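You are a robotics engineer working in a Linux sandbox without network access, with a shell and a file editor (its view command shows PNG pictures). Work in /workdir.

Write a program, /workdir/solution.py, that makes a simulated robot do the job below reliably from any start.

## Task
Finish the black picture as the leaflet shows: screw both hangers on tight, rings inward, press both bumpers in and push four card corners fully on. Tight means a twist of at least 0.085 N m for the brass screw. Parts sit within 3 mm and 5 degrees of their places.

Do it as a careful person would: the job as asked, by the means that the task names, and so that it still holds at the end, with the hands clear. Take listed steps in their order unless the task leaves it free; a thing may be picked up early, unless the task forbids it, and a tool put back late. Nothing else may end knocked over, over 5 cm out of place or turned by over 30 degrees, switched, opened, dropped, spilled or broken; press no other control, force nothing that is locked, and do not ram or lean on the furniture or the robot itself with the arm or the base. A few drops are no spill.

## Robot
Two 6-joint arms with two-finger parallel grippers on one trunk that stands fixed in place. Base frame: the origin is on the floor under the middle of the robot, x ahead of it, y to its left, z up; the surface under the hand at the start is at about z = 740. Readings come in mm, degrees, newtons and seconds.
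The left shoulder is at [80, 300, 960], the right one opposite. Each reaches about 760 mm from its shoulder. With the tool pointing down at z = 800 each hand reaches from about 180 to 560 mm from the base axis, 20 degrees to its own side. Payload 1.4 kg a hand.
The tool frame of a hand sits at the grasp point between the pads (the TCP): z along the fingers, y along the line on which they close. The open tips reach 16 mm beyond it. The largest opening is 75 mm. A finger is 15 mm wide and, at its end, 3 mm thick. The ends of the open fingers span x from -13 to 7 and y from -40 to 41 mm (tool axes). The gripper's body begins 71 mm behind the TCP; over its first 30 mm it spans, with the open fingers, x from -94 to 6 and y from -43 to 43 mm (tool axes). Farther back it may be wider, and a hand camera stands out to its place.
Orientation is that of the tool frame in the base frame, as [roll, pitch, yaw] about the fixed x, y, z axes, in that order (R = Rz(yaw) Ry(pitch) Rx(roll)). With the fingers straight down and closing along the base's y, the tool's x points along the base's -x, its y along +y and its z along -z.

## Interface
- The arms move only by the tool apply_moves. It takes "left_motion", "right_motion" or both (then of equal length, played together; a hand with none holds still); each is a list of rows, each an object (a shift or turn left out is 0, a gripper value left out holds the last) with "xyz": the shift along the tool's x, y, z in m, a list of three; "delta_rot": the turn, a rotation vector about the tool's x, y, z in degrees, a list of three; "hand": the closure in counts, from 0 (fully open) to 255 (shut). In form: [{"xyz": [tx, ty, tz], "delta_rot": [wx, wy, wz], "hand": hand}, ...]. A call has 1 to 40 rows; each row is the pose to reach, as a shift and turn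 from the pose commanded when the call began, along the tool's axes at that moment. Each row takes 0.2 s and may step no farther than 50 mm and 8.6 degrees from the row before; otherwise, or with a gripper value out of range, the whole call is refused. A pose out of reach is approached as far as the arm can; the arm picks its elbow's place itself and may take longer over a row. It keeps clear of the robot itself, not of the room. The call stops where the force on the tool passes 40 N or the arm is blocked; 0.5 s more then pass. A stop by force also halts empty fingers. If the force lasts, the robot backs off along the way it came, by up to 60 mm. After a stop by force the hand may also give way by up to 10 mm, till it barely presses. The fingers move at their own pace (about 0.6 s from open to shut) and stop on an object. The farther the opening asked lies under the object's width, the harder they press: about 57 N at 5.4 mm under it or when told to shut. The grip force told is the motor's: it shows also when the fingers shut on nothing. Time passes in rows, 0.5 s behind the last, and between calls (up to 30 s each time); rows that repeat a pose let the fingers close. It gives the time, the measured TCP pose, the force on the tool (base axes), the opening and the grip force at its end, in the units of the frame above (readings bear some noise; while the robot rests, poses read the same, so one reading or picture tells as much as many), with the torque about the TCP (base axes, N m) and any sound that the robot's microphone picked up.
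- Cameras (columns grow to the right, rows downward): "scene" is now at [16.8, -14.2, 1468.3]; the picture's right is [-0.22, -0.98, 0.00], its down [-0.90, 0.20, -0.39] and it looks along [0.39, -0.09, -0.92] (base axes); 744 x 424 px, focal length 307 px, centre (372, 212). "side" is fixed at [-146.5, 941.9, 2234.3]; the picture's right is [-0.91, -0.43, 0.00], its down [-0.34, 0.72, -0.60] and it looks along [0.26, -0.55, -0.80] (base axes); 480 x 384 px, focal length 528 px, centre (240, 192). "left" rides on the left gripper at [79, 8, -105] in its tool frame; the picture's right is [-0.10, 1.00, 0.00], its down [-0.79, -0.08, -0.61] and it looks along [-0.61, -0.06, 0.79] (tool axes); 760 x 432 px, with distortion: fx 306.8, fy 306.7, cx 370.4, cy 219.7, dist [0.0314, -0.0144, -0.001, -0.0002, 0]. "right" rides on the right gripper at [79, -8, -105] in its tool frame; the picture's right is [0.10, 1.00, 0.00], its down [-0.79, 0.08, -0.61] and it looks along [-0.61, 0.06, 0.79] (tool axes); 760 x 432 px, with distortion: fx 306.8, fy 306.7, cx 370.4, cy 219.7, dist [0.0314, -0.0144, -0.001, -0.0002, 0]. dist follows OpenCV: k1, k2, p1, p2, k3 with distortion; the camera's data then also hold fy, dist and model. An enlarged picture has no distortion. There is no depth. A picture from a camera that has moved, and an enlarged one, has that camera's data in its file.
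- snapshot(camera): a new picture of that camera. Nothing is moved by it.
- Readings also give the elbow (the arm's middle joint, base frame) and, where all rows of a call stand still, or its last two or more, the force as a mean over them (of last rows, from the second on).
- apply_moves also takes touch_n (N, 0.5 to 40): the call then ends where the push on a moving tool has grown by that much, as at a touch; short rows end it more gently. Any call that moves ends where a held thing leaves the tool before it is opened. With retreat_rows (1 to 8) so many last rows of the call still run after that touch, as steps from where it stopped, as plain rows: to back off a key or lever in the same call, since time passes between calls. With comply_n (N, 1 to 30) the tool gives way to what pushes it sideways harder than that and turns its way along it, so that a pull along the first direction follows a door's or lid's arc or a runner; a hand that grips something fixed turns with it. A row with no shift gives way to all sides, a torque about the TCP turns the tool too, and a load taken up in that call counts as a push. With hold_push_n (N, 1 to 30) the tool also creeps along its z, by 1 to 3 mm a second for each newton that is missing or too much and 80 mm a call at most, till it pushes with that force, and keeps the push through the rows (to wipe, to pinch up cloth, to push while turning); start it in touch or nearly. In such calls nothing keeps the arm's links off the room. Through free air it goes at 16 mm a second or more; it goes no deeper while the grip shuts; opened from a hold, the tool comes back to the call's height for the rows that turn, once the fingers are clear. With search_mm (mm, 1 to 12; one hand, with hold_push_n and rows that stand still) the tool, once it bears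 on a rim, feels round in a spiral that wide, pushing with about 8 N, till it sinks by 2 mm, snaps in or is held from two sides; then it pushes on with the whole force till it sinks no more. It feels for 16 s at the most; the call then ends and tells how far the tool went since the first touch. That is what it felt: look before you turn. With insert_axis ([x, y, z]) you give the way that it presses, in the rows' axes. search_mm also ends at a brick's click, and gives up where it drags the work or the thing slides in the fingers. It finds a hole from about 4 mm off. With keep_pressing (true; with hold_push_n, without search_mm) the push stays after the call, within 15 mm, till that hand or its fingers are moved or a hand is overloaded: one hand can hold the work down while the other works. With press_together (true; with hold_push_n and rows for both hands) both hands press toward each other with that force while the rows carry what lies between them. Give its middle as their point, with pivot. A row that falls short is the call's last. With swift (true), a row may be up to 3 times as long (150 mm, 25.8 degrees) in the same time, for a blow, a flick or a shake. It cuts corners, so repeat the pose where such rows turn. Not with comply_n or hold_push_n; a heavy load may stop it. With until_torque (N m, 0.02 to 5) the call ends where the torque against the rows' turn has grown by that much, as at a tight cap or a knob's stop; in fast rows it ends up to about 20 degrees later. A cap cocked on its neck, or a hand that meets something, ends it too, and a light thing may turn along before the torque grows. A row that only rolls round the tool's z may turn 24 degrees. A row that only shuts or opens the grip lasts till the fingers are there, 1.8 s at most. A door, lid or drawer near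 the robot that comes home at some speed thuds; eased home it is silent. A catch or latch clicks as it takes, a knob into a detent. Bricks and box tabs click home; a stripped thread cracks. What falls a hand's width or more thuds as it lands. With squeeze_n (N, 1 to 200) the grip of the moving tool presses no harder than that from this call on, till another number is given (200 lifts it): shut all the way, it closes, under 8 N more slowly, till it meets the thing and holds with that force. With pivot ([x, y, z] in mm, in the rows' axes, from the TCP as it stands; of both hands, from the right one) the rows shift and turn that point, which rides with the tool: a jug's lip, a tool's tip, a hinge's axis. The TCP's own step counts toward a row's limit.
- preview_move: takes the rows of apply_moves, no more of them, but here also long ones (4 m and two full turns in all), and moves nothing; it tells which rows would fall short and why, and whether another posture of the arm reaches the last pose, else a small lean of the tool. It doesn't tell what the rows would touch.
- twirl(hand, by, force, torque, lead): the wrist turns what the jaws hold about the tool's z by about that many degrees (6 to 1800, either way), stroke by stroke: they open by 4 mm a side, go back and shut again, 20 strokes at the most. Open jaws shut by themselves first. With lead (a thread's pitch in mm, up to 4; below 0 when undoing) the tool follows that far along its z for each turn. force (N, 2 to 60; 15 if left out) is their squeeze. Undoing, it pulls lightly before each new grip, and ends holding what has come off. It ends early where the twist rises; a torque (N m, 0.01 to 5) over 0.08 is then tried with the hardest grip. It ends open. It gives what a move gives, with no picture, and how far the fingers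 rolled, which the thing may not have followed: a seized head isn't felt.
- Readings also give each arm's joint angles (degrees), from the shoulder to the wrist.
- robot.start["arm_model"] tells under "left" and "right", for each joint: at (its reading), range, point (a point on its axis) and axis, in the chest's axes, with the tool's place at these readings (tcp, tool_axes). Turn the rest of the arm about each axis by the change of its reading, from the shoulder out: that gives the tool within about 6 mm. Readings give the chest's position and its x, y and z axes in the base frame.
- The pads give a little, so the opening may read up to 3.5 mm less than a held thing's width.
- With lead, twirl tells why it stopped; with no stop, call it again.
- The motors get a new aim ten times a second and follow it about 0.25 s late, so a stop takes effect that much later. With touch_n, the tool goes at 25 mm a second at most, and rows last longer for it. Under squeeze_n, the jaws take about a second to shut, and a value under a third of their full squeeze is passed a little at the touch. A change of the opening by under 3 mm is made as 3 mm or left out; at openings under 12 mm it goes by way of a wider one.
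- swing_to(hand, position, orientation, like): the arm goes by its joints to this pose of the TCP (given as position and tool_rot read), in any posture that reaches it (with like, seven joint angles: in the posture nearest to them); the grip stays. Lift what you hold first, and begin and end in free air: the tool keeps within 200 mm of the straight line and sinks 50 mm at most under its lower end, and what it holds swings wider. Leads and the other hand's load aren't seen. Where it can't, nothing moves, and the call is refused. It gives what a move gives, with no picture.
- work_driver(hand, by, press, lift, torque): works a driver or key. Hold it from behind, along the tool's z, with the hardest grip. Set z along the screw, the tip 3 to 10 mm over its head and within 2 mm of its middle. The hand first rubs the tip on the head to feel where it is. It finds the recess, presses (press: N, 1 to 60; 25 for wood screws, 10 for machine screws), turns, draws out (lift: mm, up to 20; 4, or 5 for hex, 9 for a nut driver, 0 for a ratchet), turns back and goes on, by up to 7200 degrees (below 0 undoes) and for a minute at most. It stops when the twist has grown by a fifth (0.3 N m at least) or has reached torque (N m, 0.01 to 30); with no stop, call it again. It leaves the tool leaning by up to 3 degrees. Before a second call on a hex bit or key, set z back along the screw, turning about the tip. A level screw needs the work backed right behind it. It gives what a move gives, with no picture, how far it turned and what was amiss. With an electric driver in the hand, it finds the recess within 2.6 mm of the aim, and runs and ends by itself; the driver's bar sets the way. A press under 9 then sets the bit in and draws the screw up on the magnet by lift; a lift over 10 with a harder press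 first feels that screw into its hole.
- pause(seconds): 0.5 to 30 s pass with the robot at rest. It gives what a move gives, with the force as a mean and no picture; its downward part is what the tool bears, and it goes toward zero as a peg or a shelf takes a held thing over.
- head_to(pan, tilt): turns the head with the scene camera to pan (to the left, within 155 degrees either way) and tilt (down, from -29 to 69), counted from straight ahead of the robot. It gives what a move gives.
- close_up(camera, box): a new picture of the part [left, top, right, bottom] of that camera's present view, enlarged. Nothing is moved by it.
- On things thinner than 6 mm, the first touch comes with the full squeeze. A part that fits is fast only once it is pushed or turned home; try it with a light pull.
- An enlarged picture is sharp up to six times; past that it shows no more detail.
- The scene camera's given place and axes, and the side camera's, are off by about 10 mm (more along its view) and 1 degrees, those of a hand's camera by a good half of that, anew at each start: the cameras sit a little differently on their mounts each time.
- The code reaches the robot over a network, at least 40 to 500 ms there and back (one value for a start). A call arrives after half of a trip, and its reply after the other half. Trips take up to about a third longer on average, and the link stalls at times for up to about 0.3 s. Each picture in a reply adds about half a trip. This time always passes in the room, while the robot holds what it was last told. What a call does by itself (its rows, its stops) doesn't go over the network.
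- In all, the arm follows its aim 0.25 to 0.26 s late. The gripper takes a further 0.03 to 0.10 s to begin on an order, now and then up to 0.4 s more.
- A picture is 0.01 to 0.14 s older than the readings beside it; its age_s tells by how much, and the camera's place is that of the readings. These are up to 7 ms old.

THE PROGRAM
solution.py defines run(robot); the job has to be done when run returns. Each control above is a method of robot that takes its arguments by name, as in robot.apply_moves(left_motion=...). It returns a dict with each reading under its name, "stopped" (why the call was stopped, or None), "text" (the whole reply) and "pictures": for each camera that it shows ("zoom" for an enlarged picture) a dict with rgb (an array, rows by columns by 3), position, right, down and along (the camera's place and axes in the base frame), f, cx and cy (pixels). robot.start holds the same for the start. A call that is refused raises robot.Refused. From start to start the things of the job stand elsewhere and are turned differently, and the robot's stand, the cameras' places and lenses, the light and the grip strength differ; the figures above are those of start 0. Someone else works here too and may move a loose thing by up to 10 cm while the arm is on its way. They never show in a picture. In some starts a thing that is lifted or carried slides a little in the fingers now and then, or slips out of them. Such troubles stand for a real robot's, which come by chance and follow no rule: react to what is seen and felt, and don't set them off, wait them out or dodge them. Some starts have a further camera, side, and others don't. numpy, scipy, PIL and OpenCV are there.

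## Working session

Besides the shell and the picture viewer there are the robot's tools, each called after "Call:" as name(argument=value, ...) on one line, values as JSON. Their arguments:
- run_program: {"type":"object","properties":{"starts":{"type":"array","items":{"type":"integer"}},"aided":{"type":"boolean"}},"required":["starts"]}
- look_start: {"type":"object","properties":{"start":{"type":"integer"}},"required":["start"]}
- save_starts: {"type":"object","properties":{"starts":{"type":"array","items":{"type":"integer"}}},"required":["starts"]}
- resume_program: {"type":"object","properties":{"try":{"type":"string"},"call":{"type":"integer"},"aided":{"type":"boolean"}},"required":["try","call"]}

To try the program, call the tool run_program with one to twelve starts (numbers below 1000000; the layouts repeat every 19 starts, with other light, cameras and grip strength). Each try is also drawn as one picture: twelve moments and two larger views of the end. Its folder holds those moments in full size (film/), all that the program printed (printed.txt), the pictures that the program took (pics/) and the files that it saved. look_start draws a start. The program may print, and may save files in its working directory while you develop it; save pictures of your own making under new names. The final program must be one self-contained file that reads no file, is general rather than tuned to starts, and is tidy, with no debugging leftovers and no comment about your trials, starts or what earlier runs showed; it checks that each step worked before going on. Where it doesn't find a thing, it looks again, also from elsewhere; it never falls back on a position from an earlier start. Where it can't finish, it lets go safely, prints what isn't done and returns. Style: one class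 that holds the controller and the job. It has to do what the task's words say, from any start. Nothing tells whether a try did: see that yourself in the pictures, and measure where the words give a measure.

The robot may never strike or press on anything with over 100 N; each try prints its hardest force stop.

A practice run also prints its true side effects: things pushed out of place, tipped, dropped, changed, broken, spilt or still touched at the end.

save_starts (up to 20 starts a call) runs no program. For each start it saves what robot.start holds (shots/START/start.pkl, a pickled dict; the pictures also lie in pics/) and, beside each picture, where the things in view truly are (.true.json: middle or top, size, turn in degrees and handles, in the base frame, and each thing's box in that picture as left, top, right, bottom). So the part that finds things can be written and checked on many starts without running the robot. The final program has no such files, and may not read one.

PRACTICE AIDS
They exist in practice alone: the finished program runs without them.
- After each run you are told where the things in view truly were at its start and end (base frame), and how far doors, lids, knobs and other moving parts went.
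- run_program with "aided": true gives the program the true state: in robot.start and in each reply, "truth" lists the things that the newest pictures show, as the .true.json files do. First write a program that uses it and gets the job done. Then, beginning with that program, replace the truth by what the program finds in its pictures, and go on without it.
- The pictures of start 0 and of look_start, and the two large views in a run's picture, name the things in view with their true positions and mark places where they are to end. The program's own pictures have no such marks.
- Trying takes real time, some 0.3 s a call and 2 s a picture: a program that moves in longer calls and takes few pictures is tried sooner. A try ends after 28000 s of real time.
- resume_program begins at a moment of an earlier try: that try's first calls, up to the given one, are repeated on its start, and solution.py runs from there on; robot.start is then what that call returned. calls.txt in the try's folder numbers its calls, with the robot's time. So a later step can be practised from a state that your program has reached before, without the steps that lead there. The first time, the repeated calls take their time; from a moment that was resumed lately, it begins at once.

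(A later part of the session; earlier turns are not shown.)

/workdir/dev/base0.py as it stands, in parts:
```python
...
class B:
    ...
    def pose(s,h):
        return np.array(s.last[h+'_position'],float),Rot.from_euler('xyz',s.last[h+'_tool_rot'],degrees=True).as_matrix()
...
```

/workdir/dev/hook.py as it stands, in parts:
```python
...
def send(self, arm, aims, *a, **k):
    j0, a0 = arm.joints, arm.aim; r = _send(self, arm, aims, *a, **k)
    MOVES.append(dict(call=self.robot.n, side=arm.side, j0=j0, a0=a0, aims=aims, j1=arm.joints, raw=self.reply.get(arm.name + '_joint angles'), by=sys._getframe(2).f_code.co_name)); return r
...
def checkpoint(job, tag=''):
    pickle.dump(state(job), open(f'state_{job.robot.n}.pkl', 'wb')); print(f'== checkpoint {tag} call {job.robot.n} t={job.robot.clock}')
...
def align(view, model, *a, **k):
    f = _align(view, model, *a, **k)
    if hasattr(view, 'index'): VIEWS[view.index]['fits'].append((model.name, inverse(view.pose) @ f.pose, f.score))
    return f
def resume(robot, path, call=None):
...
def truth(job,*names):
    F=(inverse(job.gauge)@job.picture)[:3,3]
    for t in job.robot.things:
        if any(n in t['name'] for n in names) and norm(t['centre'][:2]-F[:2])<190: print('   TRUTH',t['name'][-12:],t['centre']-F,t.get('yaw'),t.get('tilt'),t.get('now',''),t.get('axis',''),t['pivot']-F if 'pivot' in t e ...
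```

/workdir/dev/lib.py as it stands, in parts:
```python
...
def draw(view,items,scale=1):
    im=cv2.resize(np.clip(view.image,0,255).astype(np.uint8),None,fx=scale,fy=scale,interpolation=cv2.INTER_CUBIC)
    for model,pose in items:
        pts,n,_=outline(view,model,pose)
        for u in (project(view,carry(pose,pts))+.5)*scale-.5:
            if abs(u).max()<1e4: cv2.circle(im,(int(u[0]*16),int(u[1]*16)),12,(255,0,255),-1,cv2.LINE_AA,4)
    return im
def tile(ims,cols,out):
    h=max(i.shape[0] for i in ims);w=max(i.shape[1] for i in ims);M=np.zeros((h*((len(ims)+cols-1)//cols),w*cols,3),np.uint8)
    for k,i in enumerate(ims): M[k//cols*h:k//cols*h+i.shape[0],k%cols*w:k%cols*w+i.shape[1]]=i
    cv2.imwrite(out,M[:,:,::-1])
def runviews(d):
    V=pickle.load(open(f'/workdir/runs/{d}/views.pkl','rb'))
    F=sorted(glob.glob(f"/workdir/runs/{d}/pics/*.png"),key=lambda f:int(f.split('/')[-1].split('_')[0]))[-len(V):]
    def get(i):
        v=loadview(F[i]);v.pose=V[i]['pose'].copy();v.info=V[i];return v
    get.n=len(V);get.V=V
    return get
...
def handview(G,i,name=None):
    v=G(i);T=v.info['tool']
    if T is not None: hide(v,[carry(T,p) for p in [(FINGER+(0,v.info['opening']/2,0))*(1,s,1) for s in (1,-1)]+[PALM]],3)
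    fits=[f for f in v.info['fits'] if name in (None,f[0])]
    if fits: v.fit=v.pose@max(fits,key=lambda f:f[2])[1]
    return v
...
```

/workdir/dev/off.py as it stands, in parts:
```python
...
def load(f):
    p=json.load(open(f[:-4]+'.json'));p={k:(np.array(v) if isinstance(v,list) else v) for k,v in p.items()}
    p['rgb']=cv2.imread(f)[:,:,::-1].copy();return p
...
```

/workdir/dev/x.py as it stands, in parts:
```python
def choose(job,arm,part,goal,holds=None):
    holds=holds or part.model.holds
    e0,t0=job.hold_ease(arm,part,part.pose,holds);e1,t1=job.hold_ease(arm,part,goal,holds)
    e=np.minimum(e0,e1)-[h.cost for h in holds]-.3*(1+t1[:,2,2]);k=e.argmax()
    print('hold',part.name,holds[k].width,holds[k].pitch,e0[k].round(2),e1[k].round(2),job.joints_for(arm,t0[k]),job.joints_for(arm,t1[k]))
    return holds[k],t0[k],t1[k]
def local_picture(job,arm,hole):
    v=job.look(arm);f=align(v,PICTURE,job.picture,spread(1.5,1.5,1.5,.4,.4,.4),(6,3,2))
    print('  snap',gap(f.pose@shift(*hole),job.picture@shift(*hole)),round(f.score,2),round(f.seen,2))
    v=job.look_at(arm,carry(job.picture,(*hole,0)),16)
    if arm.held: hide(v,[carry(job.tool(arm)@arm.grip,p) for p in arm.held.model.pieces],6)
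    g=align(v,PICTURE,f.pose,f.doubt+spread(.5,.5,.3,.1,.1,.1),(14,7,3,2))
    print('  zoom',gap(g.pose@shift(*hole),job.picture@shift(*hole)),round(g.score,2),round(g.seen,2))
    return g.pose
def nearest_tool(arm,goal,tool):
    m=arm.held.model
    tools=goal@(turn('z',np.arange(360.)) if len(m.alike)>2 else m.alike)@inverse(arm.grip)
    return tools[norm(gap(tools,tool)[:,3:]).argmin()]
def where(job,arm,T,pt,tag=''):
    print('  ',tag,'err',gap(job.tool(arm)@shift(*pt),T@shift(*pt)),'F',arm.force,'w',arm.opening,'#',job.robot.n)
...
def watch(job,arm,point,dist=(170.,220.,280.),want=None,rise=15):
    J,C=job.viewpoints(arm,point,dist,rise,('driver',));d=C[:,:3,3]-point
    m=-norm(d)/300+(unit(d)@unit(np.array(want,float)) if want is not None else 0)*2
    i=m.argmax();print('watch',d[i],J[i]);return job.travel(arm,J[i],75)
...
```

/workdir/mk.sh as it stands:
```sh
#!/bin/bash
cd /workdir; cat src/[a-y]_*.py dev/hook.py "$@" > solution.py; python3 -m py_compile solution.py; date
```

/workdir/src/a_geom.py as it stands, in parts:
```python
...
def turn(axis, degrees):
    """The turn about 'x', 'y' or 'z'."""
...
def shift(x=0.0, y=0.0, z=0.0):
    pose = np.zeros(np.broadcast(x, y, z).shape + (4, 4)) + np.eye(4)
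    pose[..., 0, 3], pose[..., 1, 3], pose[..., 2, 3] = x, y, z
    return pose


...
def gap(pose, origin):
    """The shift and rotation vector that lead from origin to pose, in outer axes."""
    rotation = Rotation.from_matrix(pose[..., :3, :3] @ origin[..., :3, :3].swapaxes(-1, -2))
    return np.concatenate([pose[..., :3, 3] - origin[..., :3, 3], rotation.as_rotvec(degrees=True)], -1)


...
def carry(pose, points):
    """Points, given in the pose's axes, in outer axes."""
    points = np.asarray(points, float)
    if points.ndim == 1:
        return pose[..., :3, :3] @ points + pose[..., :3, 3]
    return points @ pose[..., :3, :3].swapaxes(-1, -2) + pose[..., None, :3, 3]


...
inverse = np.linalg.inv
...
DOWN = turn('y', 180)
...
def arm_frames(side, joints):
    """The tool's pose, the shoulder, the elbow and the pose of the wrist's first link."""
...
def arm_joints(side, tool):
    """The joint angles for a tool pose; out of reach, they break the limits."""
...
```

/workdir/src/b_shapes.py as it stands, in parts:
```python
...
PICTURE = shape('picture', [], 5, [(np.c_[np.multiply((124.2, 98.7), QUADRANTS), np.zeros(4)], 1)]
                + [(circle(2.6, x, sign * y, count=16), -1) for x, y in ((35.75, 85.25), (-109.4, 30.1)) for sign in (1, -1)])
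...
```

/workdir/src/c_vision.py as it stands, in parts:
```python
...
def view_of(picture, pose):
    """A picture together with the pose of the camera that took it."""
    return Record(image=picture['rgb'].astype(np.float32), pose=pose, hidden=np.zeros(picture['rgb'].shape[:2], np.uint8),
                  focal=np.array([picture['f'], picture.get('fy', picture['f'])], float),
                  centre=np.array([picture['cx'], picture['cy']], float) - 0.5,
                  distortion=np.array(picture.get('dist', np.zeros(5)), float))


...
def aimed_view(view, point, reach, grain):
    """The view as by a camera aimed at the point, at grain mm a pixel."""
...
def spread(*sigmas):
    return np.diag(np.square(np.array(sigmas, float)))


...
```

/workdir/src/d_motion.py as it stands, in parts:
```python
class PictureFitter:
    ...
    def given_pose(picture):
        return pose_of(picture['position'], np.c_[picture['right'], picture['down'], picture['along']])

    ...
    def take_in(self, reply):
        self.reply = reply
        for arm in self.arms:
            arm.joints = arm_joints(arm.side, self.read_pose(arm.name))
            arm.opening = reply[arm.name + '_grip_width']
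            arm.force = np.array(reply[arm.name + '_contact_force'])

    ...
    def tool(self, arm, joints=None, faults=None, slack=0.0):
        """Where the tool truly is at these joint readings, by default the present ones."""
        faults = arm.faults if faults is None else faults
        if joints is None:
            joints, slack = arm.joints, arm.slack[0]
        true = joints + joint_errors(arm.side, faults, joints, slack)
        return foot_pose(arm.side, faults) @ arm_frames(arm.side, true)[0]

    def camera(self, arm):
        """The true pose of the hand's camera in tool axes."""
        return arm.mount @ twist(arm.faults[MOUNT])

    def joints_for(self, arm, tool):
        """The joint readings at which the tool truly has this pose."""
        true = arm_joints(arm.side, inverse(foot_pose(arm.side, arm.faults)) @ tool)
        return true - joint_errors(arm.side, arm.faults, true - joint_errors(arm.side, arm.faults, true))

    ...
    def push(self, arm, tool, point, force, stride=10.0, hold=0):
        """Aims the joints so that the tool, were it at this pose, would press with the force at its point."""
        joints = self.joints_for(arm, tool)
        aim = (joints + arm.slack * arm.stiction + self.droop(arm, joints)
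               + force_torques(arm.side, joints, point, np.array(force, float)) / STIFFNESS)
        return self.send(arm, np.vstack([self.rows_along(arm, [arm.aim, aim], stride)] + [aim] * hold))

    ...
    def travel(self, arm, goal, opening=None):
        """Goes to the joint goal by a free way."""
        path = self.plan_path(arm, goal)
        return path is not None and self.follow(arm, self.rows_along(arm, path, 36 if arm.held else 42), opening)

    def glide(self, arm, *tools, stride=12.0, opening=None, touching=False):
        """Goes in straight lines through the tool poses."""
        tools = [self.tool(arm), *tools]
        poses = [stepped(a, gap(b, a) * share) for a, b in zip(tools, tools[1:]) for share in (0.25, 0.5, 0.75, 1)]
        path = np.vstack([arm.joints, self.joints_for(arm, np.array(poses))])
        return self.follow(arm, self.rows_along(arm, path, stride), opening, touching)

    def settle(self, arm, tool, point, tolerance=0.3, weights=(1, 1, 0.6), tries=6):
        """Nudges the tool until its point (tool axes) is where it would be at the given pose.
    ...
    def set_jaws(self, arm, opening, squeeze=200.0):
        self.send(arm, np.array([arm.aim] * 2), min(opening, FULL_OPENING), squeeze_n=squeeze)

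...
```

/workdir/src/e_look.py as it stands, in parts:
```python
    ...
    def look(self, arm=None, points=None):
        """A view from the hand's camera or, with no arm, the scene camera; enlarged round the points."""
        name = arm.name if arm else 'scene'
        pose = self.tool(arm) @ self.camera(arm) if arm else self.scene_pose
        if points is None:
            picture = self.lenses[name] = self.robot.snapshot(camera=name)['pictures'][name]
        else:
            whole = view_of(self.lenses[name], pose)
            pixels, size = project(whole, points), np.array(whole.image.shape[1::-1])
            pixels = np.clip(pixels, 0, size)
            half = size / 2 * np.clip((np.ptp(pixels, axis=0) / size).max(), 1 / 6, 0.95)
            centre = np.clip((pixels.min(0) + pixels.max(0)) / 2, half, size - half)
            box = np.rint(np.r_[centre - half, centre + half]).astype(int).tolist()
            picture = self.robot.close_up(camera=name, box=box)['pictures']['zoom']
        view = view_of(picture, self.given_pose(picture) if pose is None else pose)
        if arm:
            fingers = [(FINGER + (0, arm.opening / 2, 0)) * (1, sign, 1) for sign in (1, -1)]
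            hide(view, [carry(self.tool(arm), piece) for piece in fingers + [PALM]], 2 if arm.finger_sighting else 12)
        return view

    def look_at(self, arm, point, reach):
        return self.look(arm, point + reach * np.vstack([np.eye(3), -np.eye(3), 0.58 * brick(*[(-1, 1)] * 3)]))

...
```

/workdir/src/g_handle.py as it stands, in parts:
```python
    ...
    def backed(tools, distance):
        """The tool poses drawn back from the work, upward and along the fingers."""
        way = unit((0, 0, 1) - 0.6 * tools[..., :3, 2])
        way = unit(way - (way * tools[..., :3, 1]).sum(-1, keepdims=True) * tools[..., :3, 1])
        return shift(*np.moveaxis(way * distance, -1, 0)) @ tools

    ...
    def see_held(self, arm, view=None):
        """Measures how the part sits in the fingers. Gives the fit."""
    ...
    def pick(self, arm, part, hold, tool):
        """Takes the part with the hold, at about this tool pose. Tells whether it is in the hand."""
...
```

```bash
cd /workdir && cat runs/020*/out.txt
```

```text
slack [ 1.  1. -1.  1. -1. -1.] [0.18 0.36 0.38 0.23 0.23 0.22]
 [0.15] [-0.    0.12 -0.05  0.23  0.29  0.05] [-0.33 -0.38  0.17 -0.15  0.36  0.12]
 [0.3] [ 0.35  0.45 -0.11  0.53  0.26  0.01] [-0.13 -0.21 -0.04  0.    0.18 -0.07]
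 [0.45] [ 0.44  0.49 -0.12  0.7   0.38  0.25] [-0.2  -0.31 -0.19  0.02  0.16  0.02]
 [0.6] [0.36 0.41 0.28 0.7  0.56 0.57] [-0.42 -0.55  0.06 -0.13  0.19  0.19]
 [0.75] [0.62 0.98 0.14 1.27 0.54 0.5 ] [-0.31 -0.13 -0.23  0.29  0.02 -0.03]
 [0.9] [0.61 1.08 0.11 1.38 0.76 0.83] [-0.47 -0.18 -0.41  0.25  0.09  0.16]
 [1.05] [0.76 1.19 0.45 1.35 0.87 0.96] [-0.48 -0.22 -0.22  0.07  0.05  0.13]
 [1.2] [1.14 1.09 0.66 1.38 0.83 1.  ] [-0.24 -0.47 -0.16 -0.05 -0.14  0.02]
 [1.35] [1.22 1.21 0.76 1.58 1.17 1.2 ] [-0.31 -0.5  -0.21  0.    0.05  0.07]
 [1.5] [1.1  1.41 0.84 1.88 1.48 1.52] [-0.58 -0.45 -0.29  0.15  0.2   0.25]
 [1.35] [1.11 1.52 0.81 1.83 1.38 1.42] [-0.42 -0.19 -0.17  0.25  0.26  0.29]
 [1.2] [1.03 1.6  0.47 1.77 1.22 1.14] [-0.35  0.04 -0.35  0.34  0.25  0.16]
 [1.05] [1.13 1.62 0.2  1.87 1.13 1.22] [-0.11  0.21 -0.48  0.59  0.31  0.39]
 [0.9] [ 1.07  1.57 -0.18  1.7   1.15  1.07] [-0.01  0.31 -0.7   0.57  0.48  0.39]
 [0.75] [ 0.88  1.57 -0.2   1.67  0.9   0.75] [-0.05  0.47 -0.58  0.69  0.38  0.23]
 [0.6] [ 0.8   1.26 -0.07  0.95  0.86  0.67] [ 0.02  0.3  -0.29  0.12  0.49  0.29]
 [0.45] [ 0.58  1.25 -0.37  1.09  0.77  0.66] [-0.06  0.44 -0.44  0.41  0.55  0.44]
 [0.3] [ 0.47  0.96 -0.46  0.98  0.38  0.49] [-0.01  0.3  -0.39  0.45  0.3   0.41]
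 [0.15] [ 0.18  0.86 -0.71  1.05  0.45  0.43] [-0.16  0.35 -0.48  0.67  0.53  0.5 ]
 [0.] [ 0.1   0.58 -0.75  0.61  0.25  0.08] [-0.09  0.22 -0.37  0.38  0.48  0.3 ]
 [-0.15] [ 0.01  0.52 -0.85  0.38 -0.09  0.  ] [-0.02  0.31 -0.32  0.3   0.29  0.38]
 [-0.3] [-0.04  0.13 -0.88  0.09 -0.15 -0.27] [ 0.08  0.08 -0.2   0.16  0.38  0.25]
 [-0.45] [-0.3   0.12 -1.08  0.2  -0.22 -0.43] [-0.03  0.21 -0.26  0.43  0.45  0.25]
 [-0.6] [-0.36  0.15 -1.2   0.05 -0.59 -0.39] [ 0.06  0.39 -0.23  0.42  0.24  0.43]
pause [-0.39  0.06 -1.11 -0.1  -0.56 -0.49]
dither6 [0.14] [ 0.26  0.67 -0.7   0.73  0.16 -0.03] [-0.06  0.17 -0.46  0.36  0.25  0.05]
dither6 [-0.23] [-0.3   0.11 -0.53 -0.15 -0.11 -0.3 ] [-0.25 -0.02  0.08 -0.15  0.35  0.15]
dither12 [-0.46] [-0.37 -0.14 -1.35  0.08 -0.38 -0.67] [-0.1  -0.04 -0.51  0.31  0.31  0.02]
dither12 [-0.48] [-0.44 -0.02 -1.48  0.22 -0.52 -0.47] [-0.14  0.11 -0.62  0.47  0.19  0.24]
dither18 [0.31] [ 0.47  0.77 -0.81  1.08  0.24  0.21] [-0.02  0.09 -0.75  0.54  0.16  0.12]
dither18 [0.41] [ 0.46  0.68 -0.26  0.86  0.49  0.35] [-0.13 -0.09 -0.3   0.21  0.3   0.16]
slack [ 1.  1. -1. -1. -1. -1.] [0.18 0.36 0.38 0.24 0.23 0.22]
 [0.15] [ 0.04  0.32 -0.02 -0.09  0.29  0.1 ] [-0.3  -0.19  0.2  -0.    0.37  0.17]
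 [0.3] [ 0.22  0.59 -0.26  0.31  0.29  0.16] [-0.26 -0.06 -0.18  0.25  0.22  0.08]
 [0.45] [ 0.41  0.63 -0.09  0.12  0.61  0.16] [-0.23 -0.18 -0.16 -0.09  0.39 -0.07]
 [0.6] [0.6  0.8  0.09 0.52 0.63 0.46] [-0.19 -0.16 -0.14  0.16  0.26  0.08]
 [0.75] [0.94 0.94 0.29 0.5  0.56 0.37] [ 0.   -0.17 -0.08 -0.01  0.04 -0.16]
 [0.9] [1.01 1.19 0.24 0.78 0.78 0.83] [-0.07 -0.07 -0.28  0.12  0.11  0.15]
 [1.05] [1.08 1.26 0.37 0.8  0.82 0.91] [-0.15 -0.14 -0.31 -0.01 -0.    0.08]
 [1.2] [1.27 1.51 0.33 1.21 0.94 0.85] [-0.11 -0.05 -0.5   0.25 -0.03 -0.13]
 [1.35] [1.33 1.71 0.77 1.3  1.18 1.15] [-0.21  0.   -0.21  0.2   0.06  0.03]
 [1.5] [1.49 1.75 0.87 1.43 1.32 1.25] [-0.19 -0.11 -0.25  0.17  0.05 -0.03]
 [1.35] [1.41 1.69 0.79 1.69 1.37 1.27] [-0.12 -0.02 -0.18  0.58  0.24  0.14]
 [1.2] [1.19 1.7  0.95 1.09 1.4  1.25] [-0.2   0.14  0.13  0.13  0.42  0.27]
 [1.05] [1.27 1.64 1.02 0.73 1.3  1.01] [ 0.04  0.23  0.35 -0.07  0.48  0.18]
 [0.9] [1.12 1.58 0.73 0.88 1.34 0.92] [0.04 0.32 0.21 0.23 0.67 0.24]
 [0.75] [1.07 1.48 0.44 0.84 1.04 0.76] [0.14 0.37 0.07 0.33 0.52 0.24]
 [0.6] [1.04 1.36 0.31 0.5  0.61 0.49] [0.25 0.4  0.09 0.14 0.24 0.11]
 [0.45] [ 0.8   1.37 -0.31  0.5   0.46  0.5 ] [ 0.17  0.56 -0.38  0.29  0.24  0.28]
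 [0.3] [ 0.6   1.32 -0.28  0.46  0.56  0.33] [ 0.11  0.66 -0.2   0.4   0.49  0.26]
 [0.15] [ 0.53  1.35 -0.57  0.44  0.39  0.31] [ 0.19  0.84 -0.34  0.53  0.47  0.39]
 [0.] [ 0.4   1.18 -0.76  0.33  0.23  0.05] [ 0.21  0.82 -0.38  0.57  0.46  0.28]
 [-0.15] [ 0.14  0.78 -0.66 -0.23  0.16 -0.38] [ 0.11  0.57 -0.14  0.16  0.53 -0.  ]
 [-0.3] [ 0.03  0.56 -0.89 -0.38  0.05 -0.31] [ 0.15  0.5  -0.22  0.16  0.58  0.21]
 [-0.45] [-0.29  0.57 -1.02 -0.32  0.2  -0.32] [-0.03  0.66 -0.19  0.37  0.87  0.36]
 [-0.6] [-0.36 -0.02 -0.66 -0.96 -0.16 -0.58] [ 0.06  0.22  0.32 -0.12  0.67  0.24]
pause [-0.34  0.05 -0.71 -0.88 -0.14 -0.49]
dither6 [0.11] [ 0.28  0.76 -0.75  0.56  0.03 -0.05] [-0.01  0.3  -0.48  0.7   0.15  0.07]
dither6 [0.23] [ 0.2   0.95 -0.23  0.41  0.44  0.31] [-0.21  0.36 -0.08  0.42  0.44  0.3 ]
dither12 [0.04] [ 0.13  0.66 -0.24 -0.21  0.29  0.1 ] [-0.1   0.25  0.09 -0.01  0.48  0.28]
dither12 [0.44] [ 0.74  0.93 -0.78  0.62  0.33  0.17] [ 0.13  0.14 -0.84  0.42  0.12 -0.04]
dither18 [0.32] [ 0.42  0.77 -0.08  0.21  0.41  0.23] [-0.08  0.09 -0.02  0.14  0.32  0.13]
dither18 [-0.5] [-0.23  0.1  -1.23 -0.52 -0.53 -0.74] [ 0.08  0.24 -0.35  0.22  0.19 -0.02]
wall 141.09845995903015 cpu 0.731629888 views 0
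```

```bash
cd /workdir && cat > dev/t17.py <<'E'
exec(open('/workdir/dev/lib.py').read())
M=pickle.load(open('runs/020_start0/moves.pkl','rb'))
R=np.array([m['raw'] for m in M]);J=np.array([m['j1'] for m in M]);A=np.array([m['aims'][-1] for m in M])
print(R[:3],J[:3]);R6=R[:,[0,1,3,4,5,6]];R6[:,4]=R6[:,4]-90
for s in (1,-1): print((R6*[1,1,1,1,s,s]-J).mean(0),(R6*[1,1,1,1,s,s]-J).std(0))
E
python3 dev/t17.py; cat dev/kin0.py | head -30
```

```text
[[ 25.1  20.8   0.  104.4  46.8  80.5 -60. ]
 [ 25.1  20.9   0.  104.3  47.1  80.2 -60. ]
 [ 25.5  21.3   0.  104.2  47.4  80.3 -60. ]] [[ 25.12  20.82 104.35  46.89   9.54  59.98]
 [ 25.12  20.94 104.29  47.12   9.83  60.03]
 [ 25.47  21.27 104.23  47.42   9.8   59.98]]
[  0.     0.01  -0.02  -0.   -20.55 -80.65] [ 0.03  0.05  0.06  0.06  1.17 40.14]
[ 0.    0.01 -0.02 -0.   -0.01 -0.  ] [0.03 0.05 0.06 0.06 0.04 0.04]
class Kin:
    def __init__(s,m,chest=(0,0,960.)):
        k=[0,1,3,4,5,6]
        s.at=np.array(m['at'])[k]; s.rng=np.array(m['range'])[k]
        s.pt=np.array(m['point'])[k]+chest; s.ax=np.array(m['axis'])[k]; s.ax/=np.linalg.norm(s.ax,axis=1)[:,None]
        s.tcp=np.array(m['tcp'])+chest; s.R=Rot.from_matrix(np.array(m['tool_axes']).T).as_matrix()
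    def fk(s,q,full=False):
        R=np.eye(3);t=np.zeros(3);A=[];P=[]
        Rs=Rot.from_rotvec(s.ax*np.radians(q-s.at)[:,None]).as_matrix()
        for i in range(6):
            A.append(R@s.ax[i]);P.append(R@s.pt[i]+t)
            t=t+R@(s.pt[i]-Rs[i]@s.pt[i]);R=R@Rs[i]
        p=R@s.tcp+t
        if full: return p,R@s.R,np.array(A),np.array(P)
        return p,R@s.R
    def ik(s,p,R,q0=None):
        q=np.array(s.at if q0 is None else q0,float)
        for it in range(60):
            pc,Rc,A,P=s.fk(q,True)
            e=np.r_[p-pc,200*Rot.from_matrix(R@Rc.T).as_rotvec()]
            if np.linalg.norm(e)<0.02:break
            J=np.vstack([np.cross(A,pc-P).T,200*A.T])
            d=np.degrees(np.linalg.solve(J.T@J+25*np.eye(6),J.T@e))
            d*=min(1,20/np.abs(d).max())
            q=np.clip(q+d,s.rng[:,0],s.rng[:,1])
        return q,np.linalg.norm(e)
```

```bash
cd /workdir && cat > dev/e16.py <<'E'
def experiment(robot):
    job=resume(robot,'013_start0/state_33.pkl');arm,left=job.arms
    hole=carry(job.picture,(35.75,-85.25,0))
    T=shift(*hole)@shift(z=30)@turn('z',20)@turn('y',-15)@DOWN
    job.travel(arm,job.joints_for(arm,T));a0=arm_frames(-1,arm.aim)[0]
    def see(tag):
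        v=job.look_at(arm,hole,16);f=align(v,PICTURE,job.picture,spread(3,3,.001,.001,.001,.5),(20,14,7,3,2))
        print(tag,job.reply['right_position'],job.reply['right_tool_rot'],job.reply['right_joint angles'],'hole',gap(f.pose@shift(35.75,-85.25),job.picture@shift(35.75,-85.25))[:2])
    def go(d,n=1): job.send(arm,np.array([arm_joints(-1,shift(*d)@a0)]*n))
    see('start')
    for k in range(2): job.take_in(robot.pause(seconds=.5));see('pause')
    for k in range(4): go((0,0,0));see('null')
    for k in range(1,13): go((0,k*.6,0));see(f'y{k*.6:.1f}')
    for k in range(2): job.take_in(robot.pause(seconds=.5));see('pause')
    for k in range(13,19): go((0,k*.6,0),5);see(f'Y{k*.6:.1f}')
E
./mk.sh dev/x.py dev/e16.py
```

```text
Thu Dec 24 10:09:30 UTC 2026
```

Call:
resume_program(try="013_start0", call=33)

```text
start 0: the program ran to its end; ended at 102 s after 55 calls; force stops 0; side effects: none; picture: runs/021_start0/film.png
truly, at the start (base frame, mm): corner protector middle [275.0, 308.0, 754.0], turned 175.0 degrees; corner protector middle [267.0, 208.0, 754.0], turned 175.0 degrees; corner protector middle [382.0, 199.0, 754.0], turned 175.0 degrees; corner protector middle [391.0, 298.0, 754.0], turned 175.0 degrees; strap hanger middle [227.0, -336.0, 762.0], turned 23.0 degrees; strap hanger middle [274.0, -434.0, 762.0], turned 14.0 degrees; brass screw middle [311.0, -306.0, 759.0], turned 37.0 degrees; wall bumper middle [441.0, -325.0, 759.0], turned -62.0 degrees; brass screw middle [408.0, -333.0, 759.0], turned 83.0 degrees; wall bumper middle [249.0, -518.0, 748.0], turned -101.0 degrees; electric cross screwdriver middle [430.0, -410.0, 910.0], turned -90.0 degrees; way bar (green end pushed in: it drives in; red: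 o middle [425.0, -410.0, 859.0], slid to 5.0 (shut -5.0, open 5.0); black picture frame middle [350.0, -66.0, 813.0], turned -90.0 degrees; corner board middle [329.0, 253.0, 745.0], turned -95.0 degrees; electric cross screwdriver shaft middle [430.0, -411.0, 806.0], turned to -0.0 degrees (shut 0.0, open 360.0); picture cradle middle [350.0, -66.0, 777.0], turned -90.0 degrees
truly, at the end (base frame, mm): corner protector middle [275.0, 308.0, 754.0], turned 175.0 degrees; corner protector middle [267.0, 208.0, 754.0], turned 175.0 degrees; corner protector middle [382.0, 199.0, 754.0], turned 175.0 degrees; corner protector middle [391.0, 298.0, 754.0], turned 175.0 degrees; strap hanger middle [227.0, -336.0, 762.0], turned 23.0 degrees; strap hanger middle [274.0, -434.0, 762.0], turned 14.0 degrees; wall bumper middle [441.0, -325.0, 759.0], turned -62.0 degrees; black picture frame middle [350.0, -66.0, 813.0], turned -90.0 degrees; picture cradle middle [350.0, -66.0, 777.0], turned -90.0 degrees; hanger board middle [345.0, -381.0, 748.0], turned -90.0 degrees; way bar (green end pushed in: it drives in; red: o middle [425.0, -410.0, 859.0], slid to 5.0 (shut -5.0, open 5.0); electric cross screwdriver middle [430.0, -410.0, 910.0], turned -90.0 degrees; tool block middle [430.0, -411.0, 786.0], turned -90.0 degrees; hanger leaflet middle [669.0, -67.0, 873.0], turned -100.0 degrees; corner board middle [329.0, 253.0, 745.0], turned -95.0 degrees
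truly, parts that move: way bar (green end pushed in: it drives in; red: o slides from -5 (shut) to 5 (open) mm: 5 at the start, 5 to 5 on the way, 5 at the end; electric cross screwdriver shaft turns from 0 (shut) to 360 (open) degrees: -0 at the start, -0 to -0 on the way, -0 at the end
```

```bash
cd /workdir && cat runs/021*/out.txt
```

```text
start [385.8, -150.7, 854.5] [-179.4, 14.2, -161.4] [24.9, 21.0, 0.0, 108.2, 36.7, 92.1, 6.0] hole [1.47 0.87]
pause [385.8, -150.7, 854.6] [-179.5, 14.2, -161.4] [24.8, 21.0, 0.0, 108.2, 36.7, 92.1, 6.0] hole [1.47 0.89]
pause [385.9, -150.7, 854.6] [-179.5, 14.2, -161.3] [24.9, 21.0, 0.0, 108.2, 36.7, 92.1, 6.0] hole [1.49 0.81]
null [385.9, -150.6, 854.6] [-179.5, 14.3, -161.3] [24.9, 21.0, 0.0, 108.2, 36.7, 92.1, 6.0] hole [1.47 0.87]
null [386.0, -150.6, 854.6] [-179.5, 14.3, -161.3] [24.9, 21.0, 0.0, 108.2, 36.7, 92.1, 6.0] hole [1.52 0.81]
null [386.0, -150.5, 854.6] [-179.5, 14.3, -161.3] [24.9, 21.0, 0.0, 108.2, 36.7, 92.1, 6.0] hole [1.47 0.86]
null [386.0, -150.5, 854.7] [-179.5, 14.3, -161.3] [24.9, 21.0, 0.0, 108.2, 36.7, 92.1, 6.0] hole [1.48 0.84]
y0.6 [386.3, -150.2, 854.0] [-179.5, 14.2, -161.3] [24.9, 21.1, 0.0, 108.1, 36.6, 92.1, 6.0] hole [1.46 0.87]
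y1.2 [386.9, -149.5, 854.2] [-179.5, 14.4, -161.3] [24.9, 21.2, 0.0, 108.0, 36.6, 92.1, 6.0] hole [1.12 1.11]
y1.8 [386.3, -148.6, 854.1] [-179.5, 14.3, -161.3] [25.1, 21.2, 0.0, 108.0, 36.6, 92.1, 6.2] hole [1.23 1.02]
y2.4 [386.4, -148.3, 854.4] [-179.5, 14.3, -161.4] [25.1, 21.2, 0.0, 107.9, 36.6, 92.1, 6.3] hole [0.69 0.03]
y3.0 [387.5, -146.4, 855.4] [-179.6, 14.6, -161.3] [25.3, 21.2, 0.0, 107.7, 36.6, 92.1, 6.5] hole [1.6  0.79]
y3.6 [388.0, -146.5, 854.7] [-179.6, 14.6, -161.4] [25.2, 21.4, 0.0, 107.5, 36.6, 92.1, 6.4] hole [1.28 0.38]
y4.2 [388.1, -145.8, 854.6] [-179.6, 14.6, -161.4] [25.3, 21.5, 0.0, 107.4, 36.6, 92.1, 6.5] hole [1.12 0.88]
y4.8 [388.2, -144.9, 854.4] [-179.6, 14.6, -161.4] [25.5, 21.6, 0.0, 107.4, 36.6, 92.1, 6.6] hole [1.25 0.86]
y5.4 [388.1, -143.8, 854.0] [-179.6, 14.5, -161.3] [25.6, 21.7, 0.0, 107.2, 36.7, 92.1, 6.7] hole [1.11 0.92]
y6.0 [388.9, -143.3, 854.7] [-179.6, 14.6, -161.3] [25.6, 21.8, 0.0, 107.1, 36.7, 92.1, 6.7] hole [1.5  0.98]
y6.6 [388.5, -142.5, 854.9] [-179.6, 14.6, -161.3] [25.8, 21.8, 0.0, 107.0, 36.8, 92.2, 6.8] hole [1.04 0.84]
y7.2 [388.0, -141.8, 854.6] [-179.6, 14.6, -161.3] [25.9, 21.8, 0.0, 107.0, 36.7, 92.2, 7.0] hole [0.97 0.66]
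pause [388.1, -141.8, 854.6] [-179.6, 14.6, -161.3] [25.9, 21.8, 0.0, 107.0, 36.7, 92.2, 7.0] hole [1.02 0.6 ]
pause [388.1, -141.7, 854.7] [-179.6, 14.6, -161.3] [25.9, 21.8, 0.0, 107.0, 36.7, 92.2, 7.0] hole [1.04 0.67]
Y7.8 [388.1, -141.7, 854.7] [-179.6, 14.6, -161.3] [25.9, 21.8, 0.0, 107.0, 36.7, 92.2, 7.0] hole [0.99 0.6 ]
Y8.4 [388.2, -141.6, 854.7] [-179.6, 14.6, -161.3] [25.9, 21.8, 0.0, 106.9, 36.7, 92.2, 7.0] hole [1.04 0.63]
Y9.0 [387.8, -140.3, 854.7] [-179.6, 14.6, -161.3] [26.1, 21.9, 0.0, 106.9, 36.8, 92.3, 7.2] hole [1.14 0.82]
Y9.6 [388.7, -139.7, 855.3] [-179.6, 14.7, -161.3] [26.2, 22.0, 0.0, 106.6, 36.9, 92.3, 7.2] hole [1.25 0.82]
Y10.2 [388.1, -139.0, 855.1] [-179.6, 14.6, -161.3] [26.3, 22.0, 0.0, 106.6, 36.9, 92.3, 7.3] hole [1.22 0.63]
Y10.8 [388.2, -139.0, 855.2] [-179.6, 14.6, -161.3] [26.3, 22.0, 0.0, 106.6, 36.9, 92.3, 7.3] hole [1.32 0.58]
wall 68.74303340911865 cpu 1.082641536 views 27
```

```bash
cd /workdir && cat runs/021_start0/pics/$(ls runs/021_start0/pics | grep json | tail -1); echo; python3 - <<'E'
s=open('src/e_look.py').read()
s=s.replace('''        view = view_of(picture, self.given_pose(picture) if pose is None else pose)
        if arm:
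''','''        view = view_of(picture, self.given_pose(picture) if pose is None else pose)
        if arm:
            arm.joints = arm_joints(arm.side, self.given_pose(picture) @ inverse(arm.mount))
            view.pose = self.tool(arm) @ self.camera(arm)
''')
open('src/e_look.py','w').write(s)
E
cat > dev/e17.py <<'E'
def experiment(robot):
    job=resume(robot,'016_start0/state_119.pkl');arm=job.arms[0];P={p.name:p for p in job.parts}
    r=robot.snapshot(camera='right');print(r.keys(),r['text'],{k:v for k,v in r['pictures']['right'].items() if k!='rgb'})
    arm.held=P['screw 0'];T=job.T;pt=arm.grip[:3,3]
    for d in (2.6,2,1.5,1,0):
        job.glide(arm,shift(d,0,1.5)@T);print(d,'settle',job.settle(arm,shift(d,0,1)@T,pt,.4,(1,1,.3),10));truth(job,'screw')
        job.glide(arm,shift(d,0,-5)@T,touching=True,stride=3);job.see_held(arm);where(job,arm,T,pt);truth(job,'screw')
        job.glide(arm,shift(d,0,3)@T,touching=True);job.look(arm);truth(job,'screw')
    job.glide(arm,shift(0,0,-5)@T,touching=True,stride=3)
    job.set_jaws(arm,19);arm.held=None;P['screw 0'].pose=job.picture@shift(36,85);job.glide(arm,job.backed(T,30))
    hole=(-109.4,-30.1)
    part=P['bumper 1'];G=shift(*hole)
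    hold,t0,t1=choose(job,arm,part,job.picture@G@shift(z=-6))
    print(job.pick(arm,part,hold,t0))
    t1=nearest_tool(arm,job.picture@G,t1)
    print(job.travel(arm,job.joints_for(arm,shift(z=25)@t1)))
    L=local_picture(job,arm,hole);T=nearest_tool(arm,L@G,t1);pt=arm.grip[:3,3]
    watch(job,job.arms[1],(L@G)[:3,3],(280.,330.),want=(0,1,0),rise=22)
    job.glide(arm,shift(z=5)@T);n=robot.n;print('settle',job.settle(arm,shift(z=1.5)@T,pt,.4,(1,1,.3),12),robot.n-n)
    print(gap(job.see_held(arm).pose,hold.grip));job.look_at(job.arms[1],(L@G)[:3,3],20);truth(job,'bumper')
    job.T=T;job.G=L@G;checkpoint(job)
    job.glide(arm,shift(0,0,-6)@T,touching=True,stride=3);job.look_at(job.arms[1],(L@G)[:3,3],20);where(job,arm,T,pt);truth(job,'bumper')
    for F in (3,6,10,15,20):
        job.push(arm,job.tool(arm),pt,(0,0,-F));job.look_at(job.arms[1],(L@G)[:3,3],20);where(job,arm,T,pt,F);truth(job,'bumper')
    job.push(arm,job.tool(arm),pt,(0,0,0))
    job.set_jaws(arm,hold.width+10);arm.held=None;part.pose=L@G@shift(z=-7);where(job,arm,T,pt)
    job.glide(arm,job.backed(T,30));job.look_at(arm,part.pose[:3,3],25);job.look_at(job.arms[1],(L@G)[:3,3],20);truth(job,'bumper','frame','hanger')
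    checkpoint(job)
E
./mk.sh dev/x.py dev/e17.py
```

```text
{"position": [292.8, -179.1, 935.4], "right": [-0.4073, 0.9128, -0.031], "down": [0.5485, 0.2716, 0.7907], "along": [0.7302, 0.3051, -0.6113], "f": 1854.4, "cx": 454.6, "cy": 594.8, "age_s": 0.039}
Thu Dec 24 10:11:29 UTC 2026
```

Call:
resume_program(try="016_start0", call=119, aided=true)

```text
start 0: the program ran to its end; ended at 267 s after 108 calls; force stops 0; side effects: none; picture: runs/022_start0/film.png
truly, at the start (base frame, mm): corner protector middle [275.0, 308.0, 754.0], turned 175.0 degrees; corner protector middle [267.0, 208.0, 754.0], turned 175.0 degrees; corner protector middle [382.0, 199.0, 754.0], turned 175.0 degrees; corner protector middle [391.0, 298.0, 754.0], turned 175.0 degrees; strap hanger middle [227.0, -336.0, 762.0], turned 23.0 degrees; strap hanger middle [274.0, -434.0, 762.0], turned 14.0 degrees; brass screw middle [311.0, -306.0, 759.0], turned 37.0 degrees; wall bumper middle [441.0, -325.0, 759.0], turned -62.0 degrees; brass screw middle [408.0, -333.0, 759.0], turned 83.0 degrees; wall bumper middle [249.0, -518.0, 748.0], turned -101.0 degrees; electric cross screwdriver middle [430.0, -410.0, 910.0], turned -90.0 degrees; way bar (green end pushed in: it drives in; red: o middle [425.0, -410.0, 859.0], slid to 5.0 (shut -5.0, open 5.0); black picture frame middle [350.0, -66.0, 813.0], turned -90.0 degrees; corner board middle [329.0, 253.0, 745.0], turned -95.0 degrees; electric cross screwdriver shaft middle [430.0, -411.0, 806.0], turned to -0.0 degrees (shut 0.0, open 360.0); picture cradle middle [350.0, -66.0, 777.0], turned -90.0 degrees
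truly, at the end (base frame, mm): corner protector middle [275.0, 308.0, 754.0], turned 175.0 degrees; corner protector middle [267.0, 208.0, 754.0], turned 175.0 degrees; corner protector middle [382.0, 199.0, 754.0], turned 175.0 degrees; corner protector middle [391.0, 298.0, 754.0], turned 175.0 degrees; strap hanger middle [227.0, -336.0, 762.0], turned 23.0 degrees; strap hanger middle [385.0, -150.0, 835.0], turned 87.0 degrees; wall bumper middle [240.0, -94.0, 826.0], turned -42.0 degrees; brass screw middle [408.0, -333.0, 759.0], turned 83.0 degrees; black picture frame middle [350.0, -66.0, 813.0], turned -91.0 degrees; picture cradle middle [350.0, -66.0, 777.0], turned -90.0 degrees; corner board middle [329.0, 253.0, 745.0], turned -95.0 degrees; hanger board middle [345.0, -381.0, 748.0], turned -90.0 degrees; electric cross screwdriver middle [429.0, -410.0, 910.0], turned -90.0 degrees; tool block middle [430.0, -411.0, 786.0], turned -90.0 degrees; hanger leaflet middle [669.0, -67.0, 873.0], turned -100.0 degrees
truly, parts that move: way bar (green end pushed in: it drives in; red: o slides from -5 (shut) to 5 (open) mm: 5 at the start, 5 to 5 on the way, 5 at the end; electric cross screwdriver shaft turns from 0 (shut) to 360 (open) degrees: -0 at the start, -0 to -0 on the way, -0 at the end
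```

```bash
cd /workdir && cat runs/022*/out.txt
```

```text
dict_keys(['stopped', 'text', 'taken', 'truth', 'pictures']) taken {'position': array([325.5, -63.7, 936.6]), 'right': array([-0.8 ,  0.6 ,  0.01]), 'down': array([0.39, 0.51, 0.77]), 'along': array([ 0.46,  0.62, -0.64]), 'f': 306.8, 'cx': 370.4, 'cy': 219.7, 'fy': 306.7, 'dist': array([ 0.03, -0.01, -0.  , -0.  ,  0.  ]), 'model': 'radial', 'age_s': 0.023}
2.6 settle 0.20687434387264553
   TRUTH brass screw [39. 84.  8.] 49.0 1   
    err [ 1.51  1.    0.25  0.01 -0.1   0.17] F [2.1 1.7 3.2] w 7.9 # 128
   TRUTH brass screw [38. 85.  8.] 50.0 1   
   TRUTH brass screw [36. 84. 10.] 49.0 1   
2 settle 1.380128988621021
   TRUTH brass screw [38. 85. 10.] 49.0 1   
    err [ 0.85  0.17 -0.73  0.03  0.18  0.11] F [-2.3 -2.8  0.2] w 7.9 # 143
   TRUTH brass screw [37. 85.  7.] 49.0 0   
   TRUTH brass screw [38. 85. 12.] 49.0 1   
1.5 settle 0.2700910731625177
   TRUTH brass screw [37. 84.  8.] 49.0 1   
    err [ 0.79 -0.15 -0.37  0.17 -0.04 -0.06] F [2.8 2.2 1.4] w 7.9 # 152
   TRUTH brass screw [37. 85.  7.] 49.0 1   
   TRUTH brass screw [36. 83. 10.] 49.0 0   
1 settle 0.14747647727623936
   TRUTH brass screw [36. 84.  8.] 49.0 0   
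    err [ 0.17 -0.37 -0.95  0.04 -0.05 -0.03] F [0.7 0.9 1.7] w 7.9 # 161
   TRUTH brass screw [36. 84.  7.] 49.0 0   
   TRUTH brass screw [36. 84. 10.] 49.0 0   
0 settle 0.3439285326559195
   TRUTH brass screw [36. 84.  8.] 49.0 1   
    err [-0.99  0.83 -1.19  0.26 -0.17  0.04] F [-3.4 -3.9  1.8] w 7.9 # 169
   TRUTH brass screw [36. 84.  7.] 49.0 1   
   TRUTH brass screw [36. 84.  8.] 49.0 0   
hold bumper 1 15 6.0 0.42 1.04 [ 0.98 50.74 81.62 54.15 -3.83 24.89] [ 49.04  23.99 109.36  53.52  -1.1   -1.04]
   refit [ 0.69 -0.79  3.28 -0.11  0.02 -2.91] [ 1.05 -0.53  1.87 -0.06  0.02 -2.77] [0.51 0.39 1.98 0.52 0.53 2.55] 0.88 1.0
   refit [ 0.17 -0.07  1.12  0.05 -0.01  1.07] [-0.11 -0.24  1.69  0.02 -0.01  0.62] [0.39 0.3  1.14 0.44 0.45 1.73] 0.79 1.0
   refit [ 0.22 -0.48 -0.82 -0.01 -0.11 -2.22] [ 0.19 -0.34 -0.75  0.02 -0.02 -0.63] [0.36 0.28 0.9  0.4  0.4  1.42] 0.68 1.0
   settled 0.31 8
   width 13.7 22.4 [-0.61  0.    0.39  1.   -0.04  0.19]
   held [ -2.56  -0.38   0.03   0.26 -12.32  -0.18] [-1.84 -0.43 -0.18  0.35 -9.35 -0.04] 0.56 0.58 13.7
True
True
  snap [ 0.22  1.79 -0.82  0.07  0.1  -0.62] 0.69 0.5
  zoom [ 0.41  1.74 -0.89  0.07  0.08 -0.62] 0.73 0.07
watch [-86.79 238.46 118.33] [-80.11 -24.44 146.96   1.97  14.65  -9.88]
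settle 0.324418412937149 12
[-1.61 -0.53 -0.42  0.55 -9.21 -0.31]
   TRUTH wall bumper [-109.  -28.    7.] -40.0 11   
== checkpoint  call 210 t=250.4
    err [-0.59 -0.03 -1.05 -0.2   0.22  0.23] F [-1.2 -2.5  1.5] w 13.9 # 212
   TRUTH wall bumper [-110.  -28.    4.] -40.0 10   
   3 err [-0.21  1.16 -1.95 -0.21  0.35  0.41] F [0.5 2.5 1.5] w 13.9 # 214
   TRUTH wall bumper [-110.  -28.    4.] -40.0 10   
   6 err [ 0.46  1.82 -2.95 -0.02  0.56  0.73] F [1.4 2.1 5.5] w 13.9 # 216
   TRUTH wall bumper [-110.  -28.    3.] -40.0 9   
   10 err [ 0.23  1.95 -4.55 -0.18  0.96  0.77] F [-0.8 -2.1 10.5] w 13.9 # 218
   TRUTH wall bumper [-110.  -28.    3.] -40.0 8   
   15 err [ 0.53  1.86 -5.64 -0.42  1.29  0.93] F [ 1.6  2.6 16. ] w 13.7 # 220
   TRUTH wall bumper [-110.  -28.    2.] -41.0 5   
   >> #221 heard: snap
   20 err [-0.28  2.68 -7.44 -0.86  1.69  1.12] F [-2.2 -2.4 19.5] w 13.7 # 222
   TRUTH wall bumper [-110.  -28.    2.] -41.0 0   
    err [-2.48  0.29 -4.66 -1.74  2.34  1.13] F [-1.5 -1.5  2.4] w 24.8 # 224
   TRUTH strap hanger [ 35. -84.  11.] 87.0 0   
   TRUTH wall bumper [-110.  -28.    2.] -42.0 0   
   TRUTH icture frame [  0.   0. -11.] -91.0 0   
== checkpoint  call 227 t=266.6
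wall 220.84592866897583 cpu 2.399379537 views 26
```

```bash
cd /workdir && cat > dev/t18.py <<'E'
exec(open('/workdir/dev/lib.py').read())
G=runviews('022_start0');print([(i,v['arm'],{f[0] for f in v['fits']}) for i,v in enumerate(G.V)])
S=pickle.load(open('runs/022_start0/state_210.pkl','rb'));ims=[]
for i in (11,12,14,17):
    v=handview(G,i,'bumper');ims.append(draw(aimed_view(v,carry(v.fit,(0,0,8)),14,.08),[]))
for i in (18,19,23,24,25):
    v=G(i);ims.append(draw(aimed_view(v,carry(S['G'],(0,0,6)),14,.08),[]))
v=runviews('016_start0')(7);ims.append(cv2.resize(v.image[210:300,45:135].astype(np.uint8),(350,350),interpolation=cv2.INTER_CUBIC))
tile(ims,5,'/tmp/m.png')
E
python3 dev/t18.py
```

```text
[(0, 'right', {'screw'}), (1, 'right', set()), (2, 'right', {'screw'}), (3, 'right', set()), (4, 'right', {'screw'}), (5, 'right', set()), (6, 'right', {'screw'}), (7, 'right', set()), (8, 'right', {'screw'}), (9, 'right', set()), (10, 'right', {'bumper'}), (11, 'right', {'bumper'}), (12, 'right', {'bumper'}), (13, 'right', {'bumper'}), (14, 'right', {'picture'}), (15, 'right', {'picture'}), (16, 'right', {'bumper'}), (17, 'left', set()), (18, 'left', set()), (19, 'left', set()), (20, 'left', set()), (21, 'left', set()), (22, 'left', set()), (23, 'left', set()), (24, 'right', set()), (25, 'left', set())]Traceback (most recent call last):
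  File "/workdir/dev/t18.py", line 5, in <module>
    v=handview(G,i,'bumper');ims.append(draw(aimed_view(v,carry(v.fit,(0,0,8)),14,.08),[]))
                                                                ^^^^^
AttributeError: 'types.SimpleNamespace' object has no attribute 'fit'
```

View /tmp/m.png

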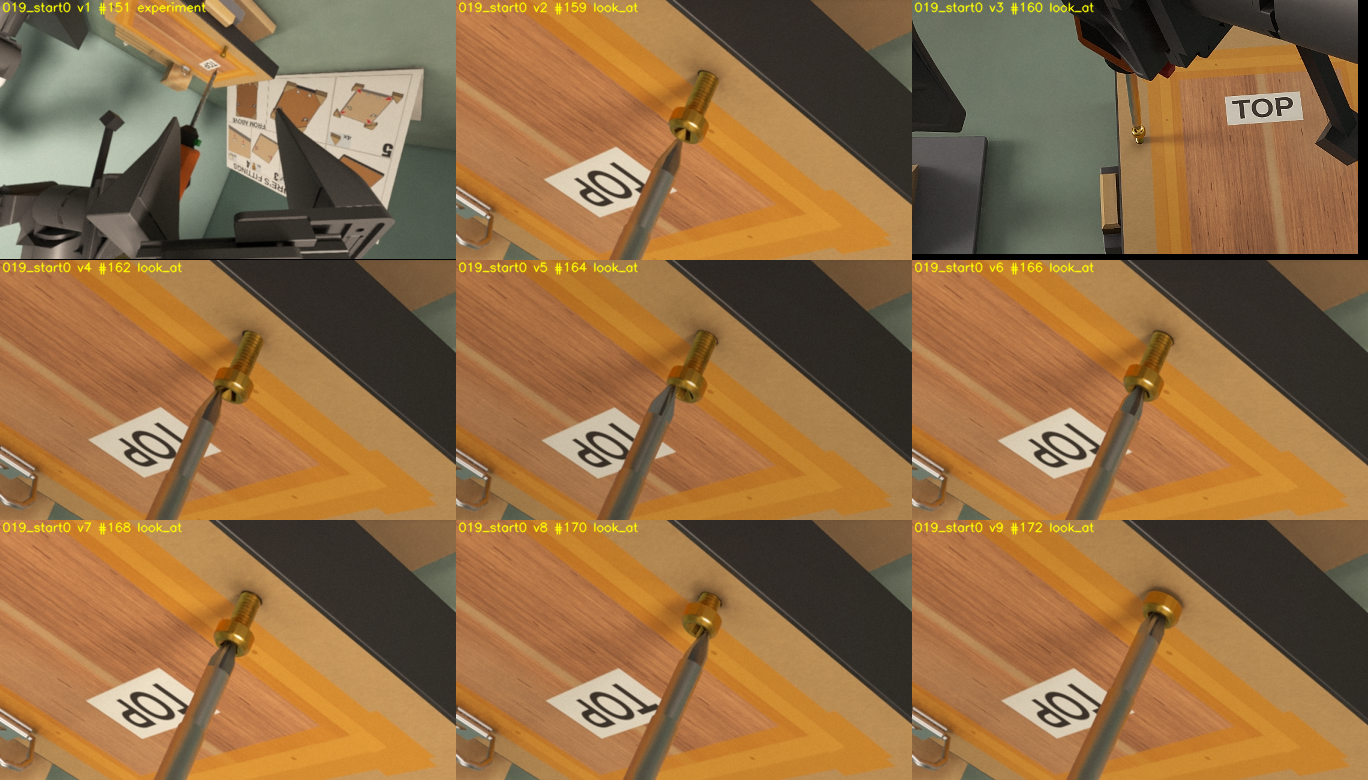

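```bash
cd /workdir && rm /tmp/m.png; sed -i 's/(11,12,14,17)/(10,11,13,16)/; s/(18,19,23,24,25)/(17,18,23,24,25)/; s/;print(\[.*$//' dev/t18.py && python3 dev/t18.py; sed -i '1a\
if os.path.exists("/tmp/m.png"): os.remove("/tmp/m.png")' dev/lib.py
```

```text
(no output)
```

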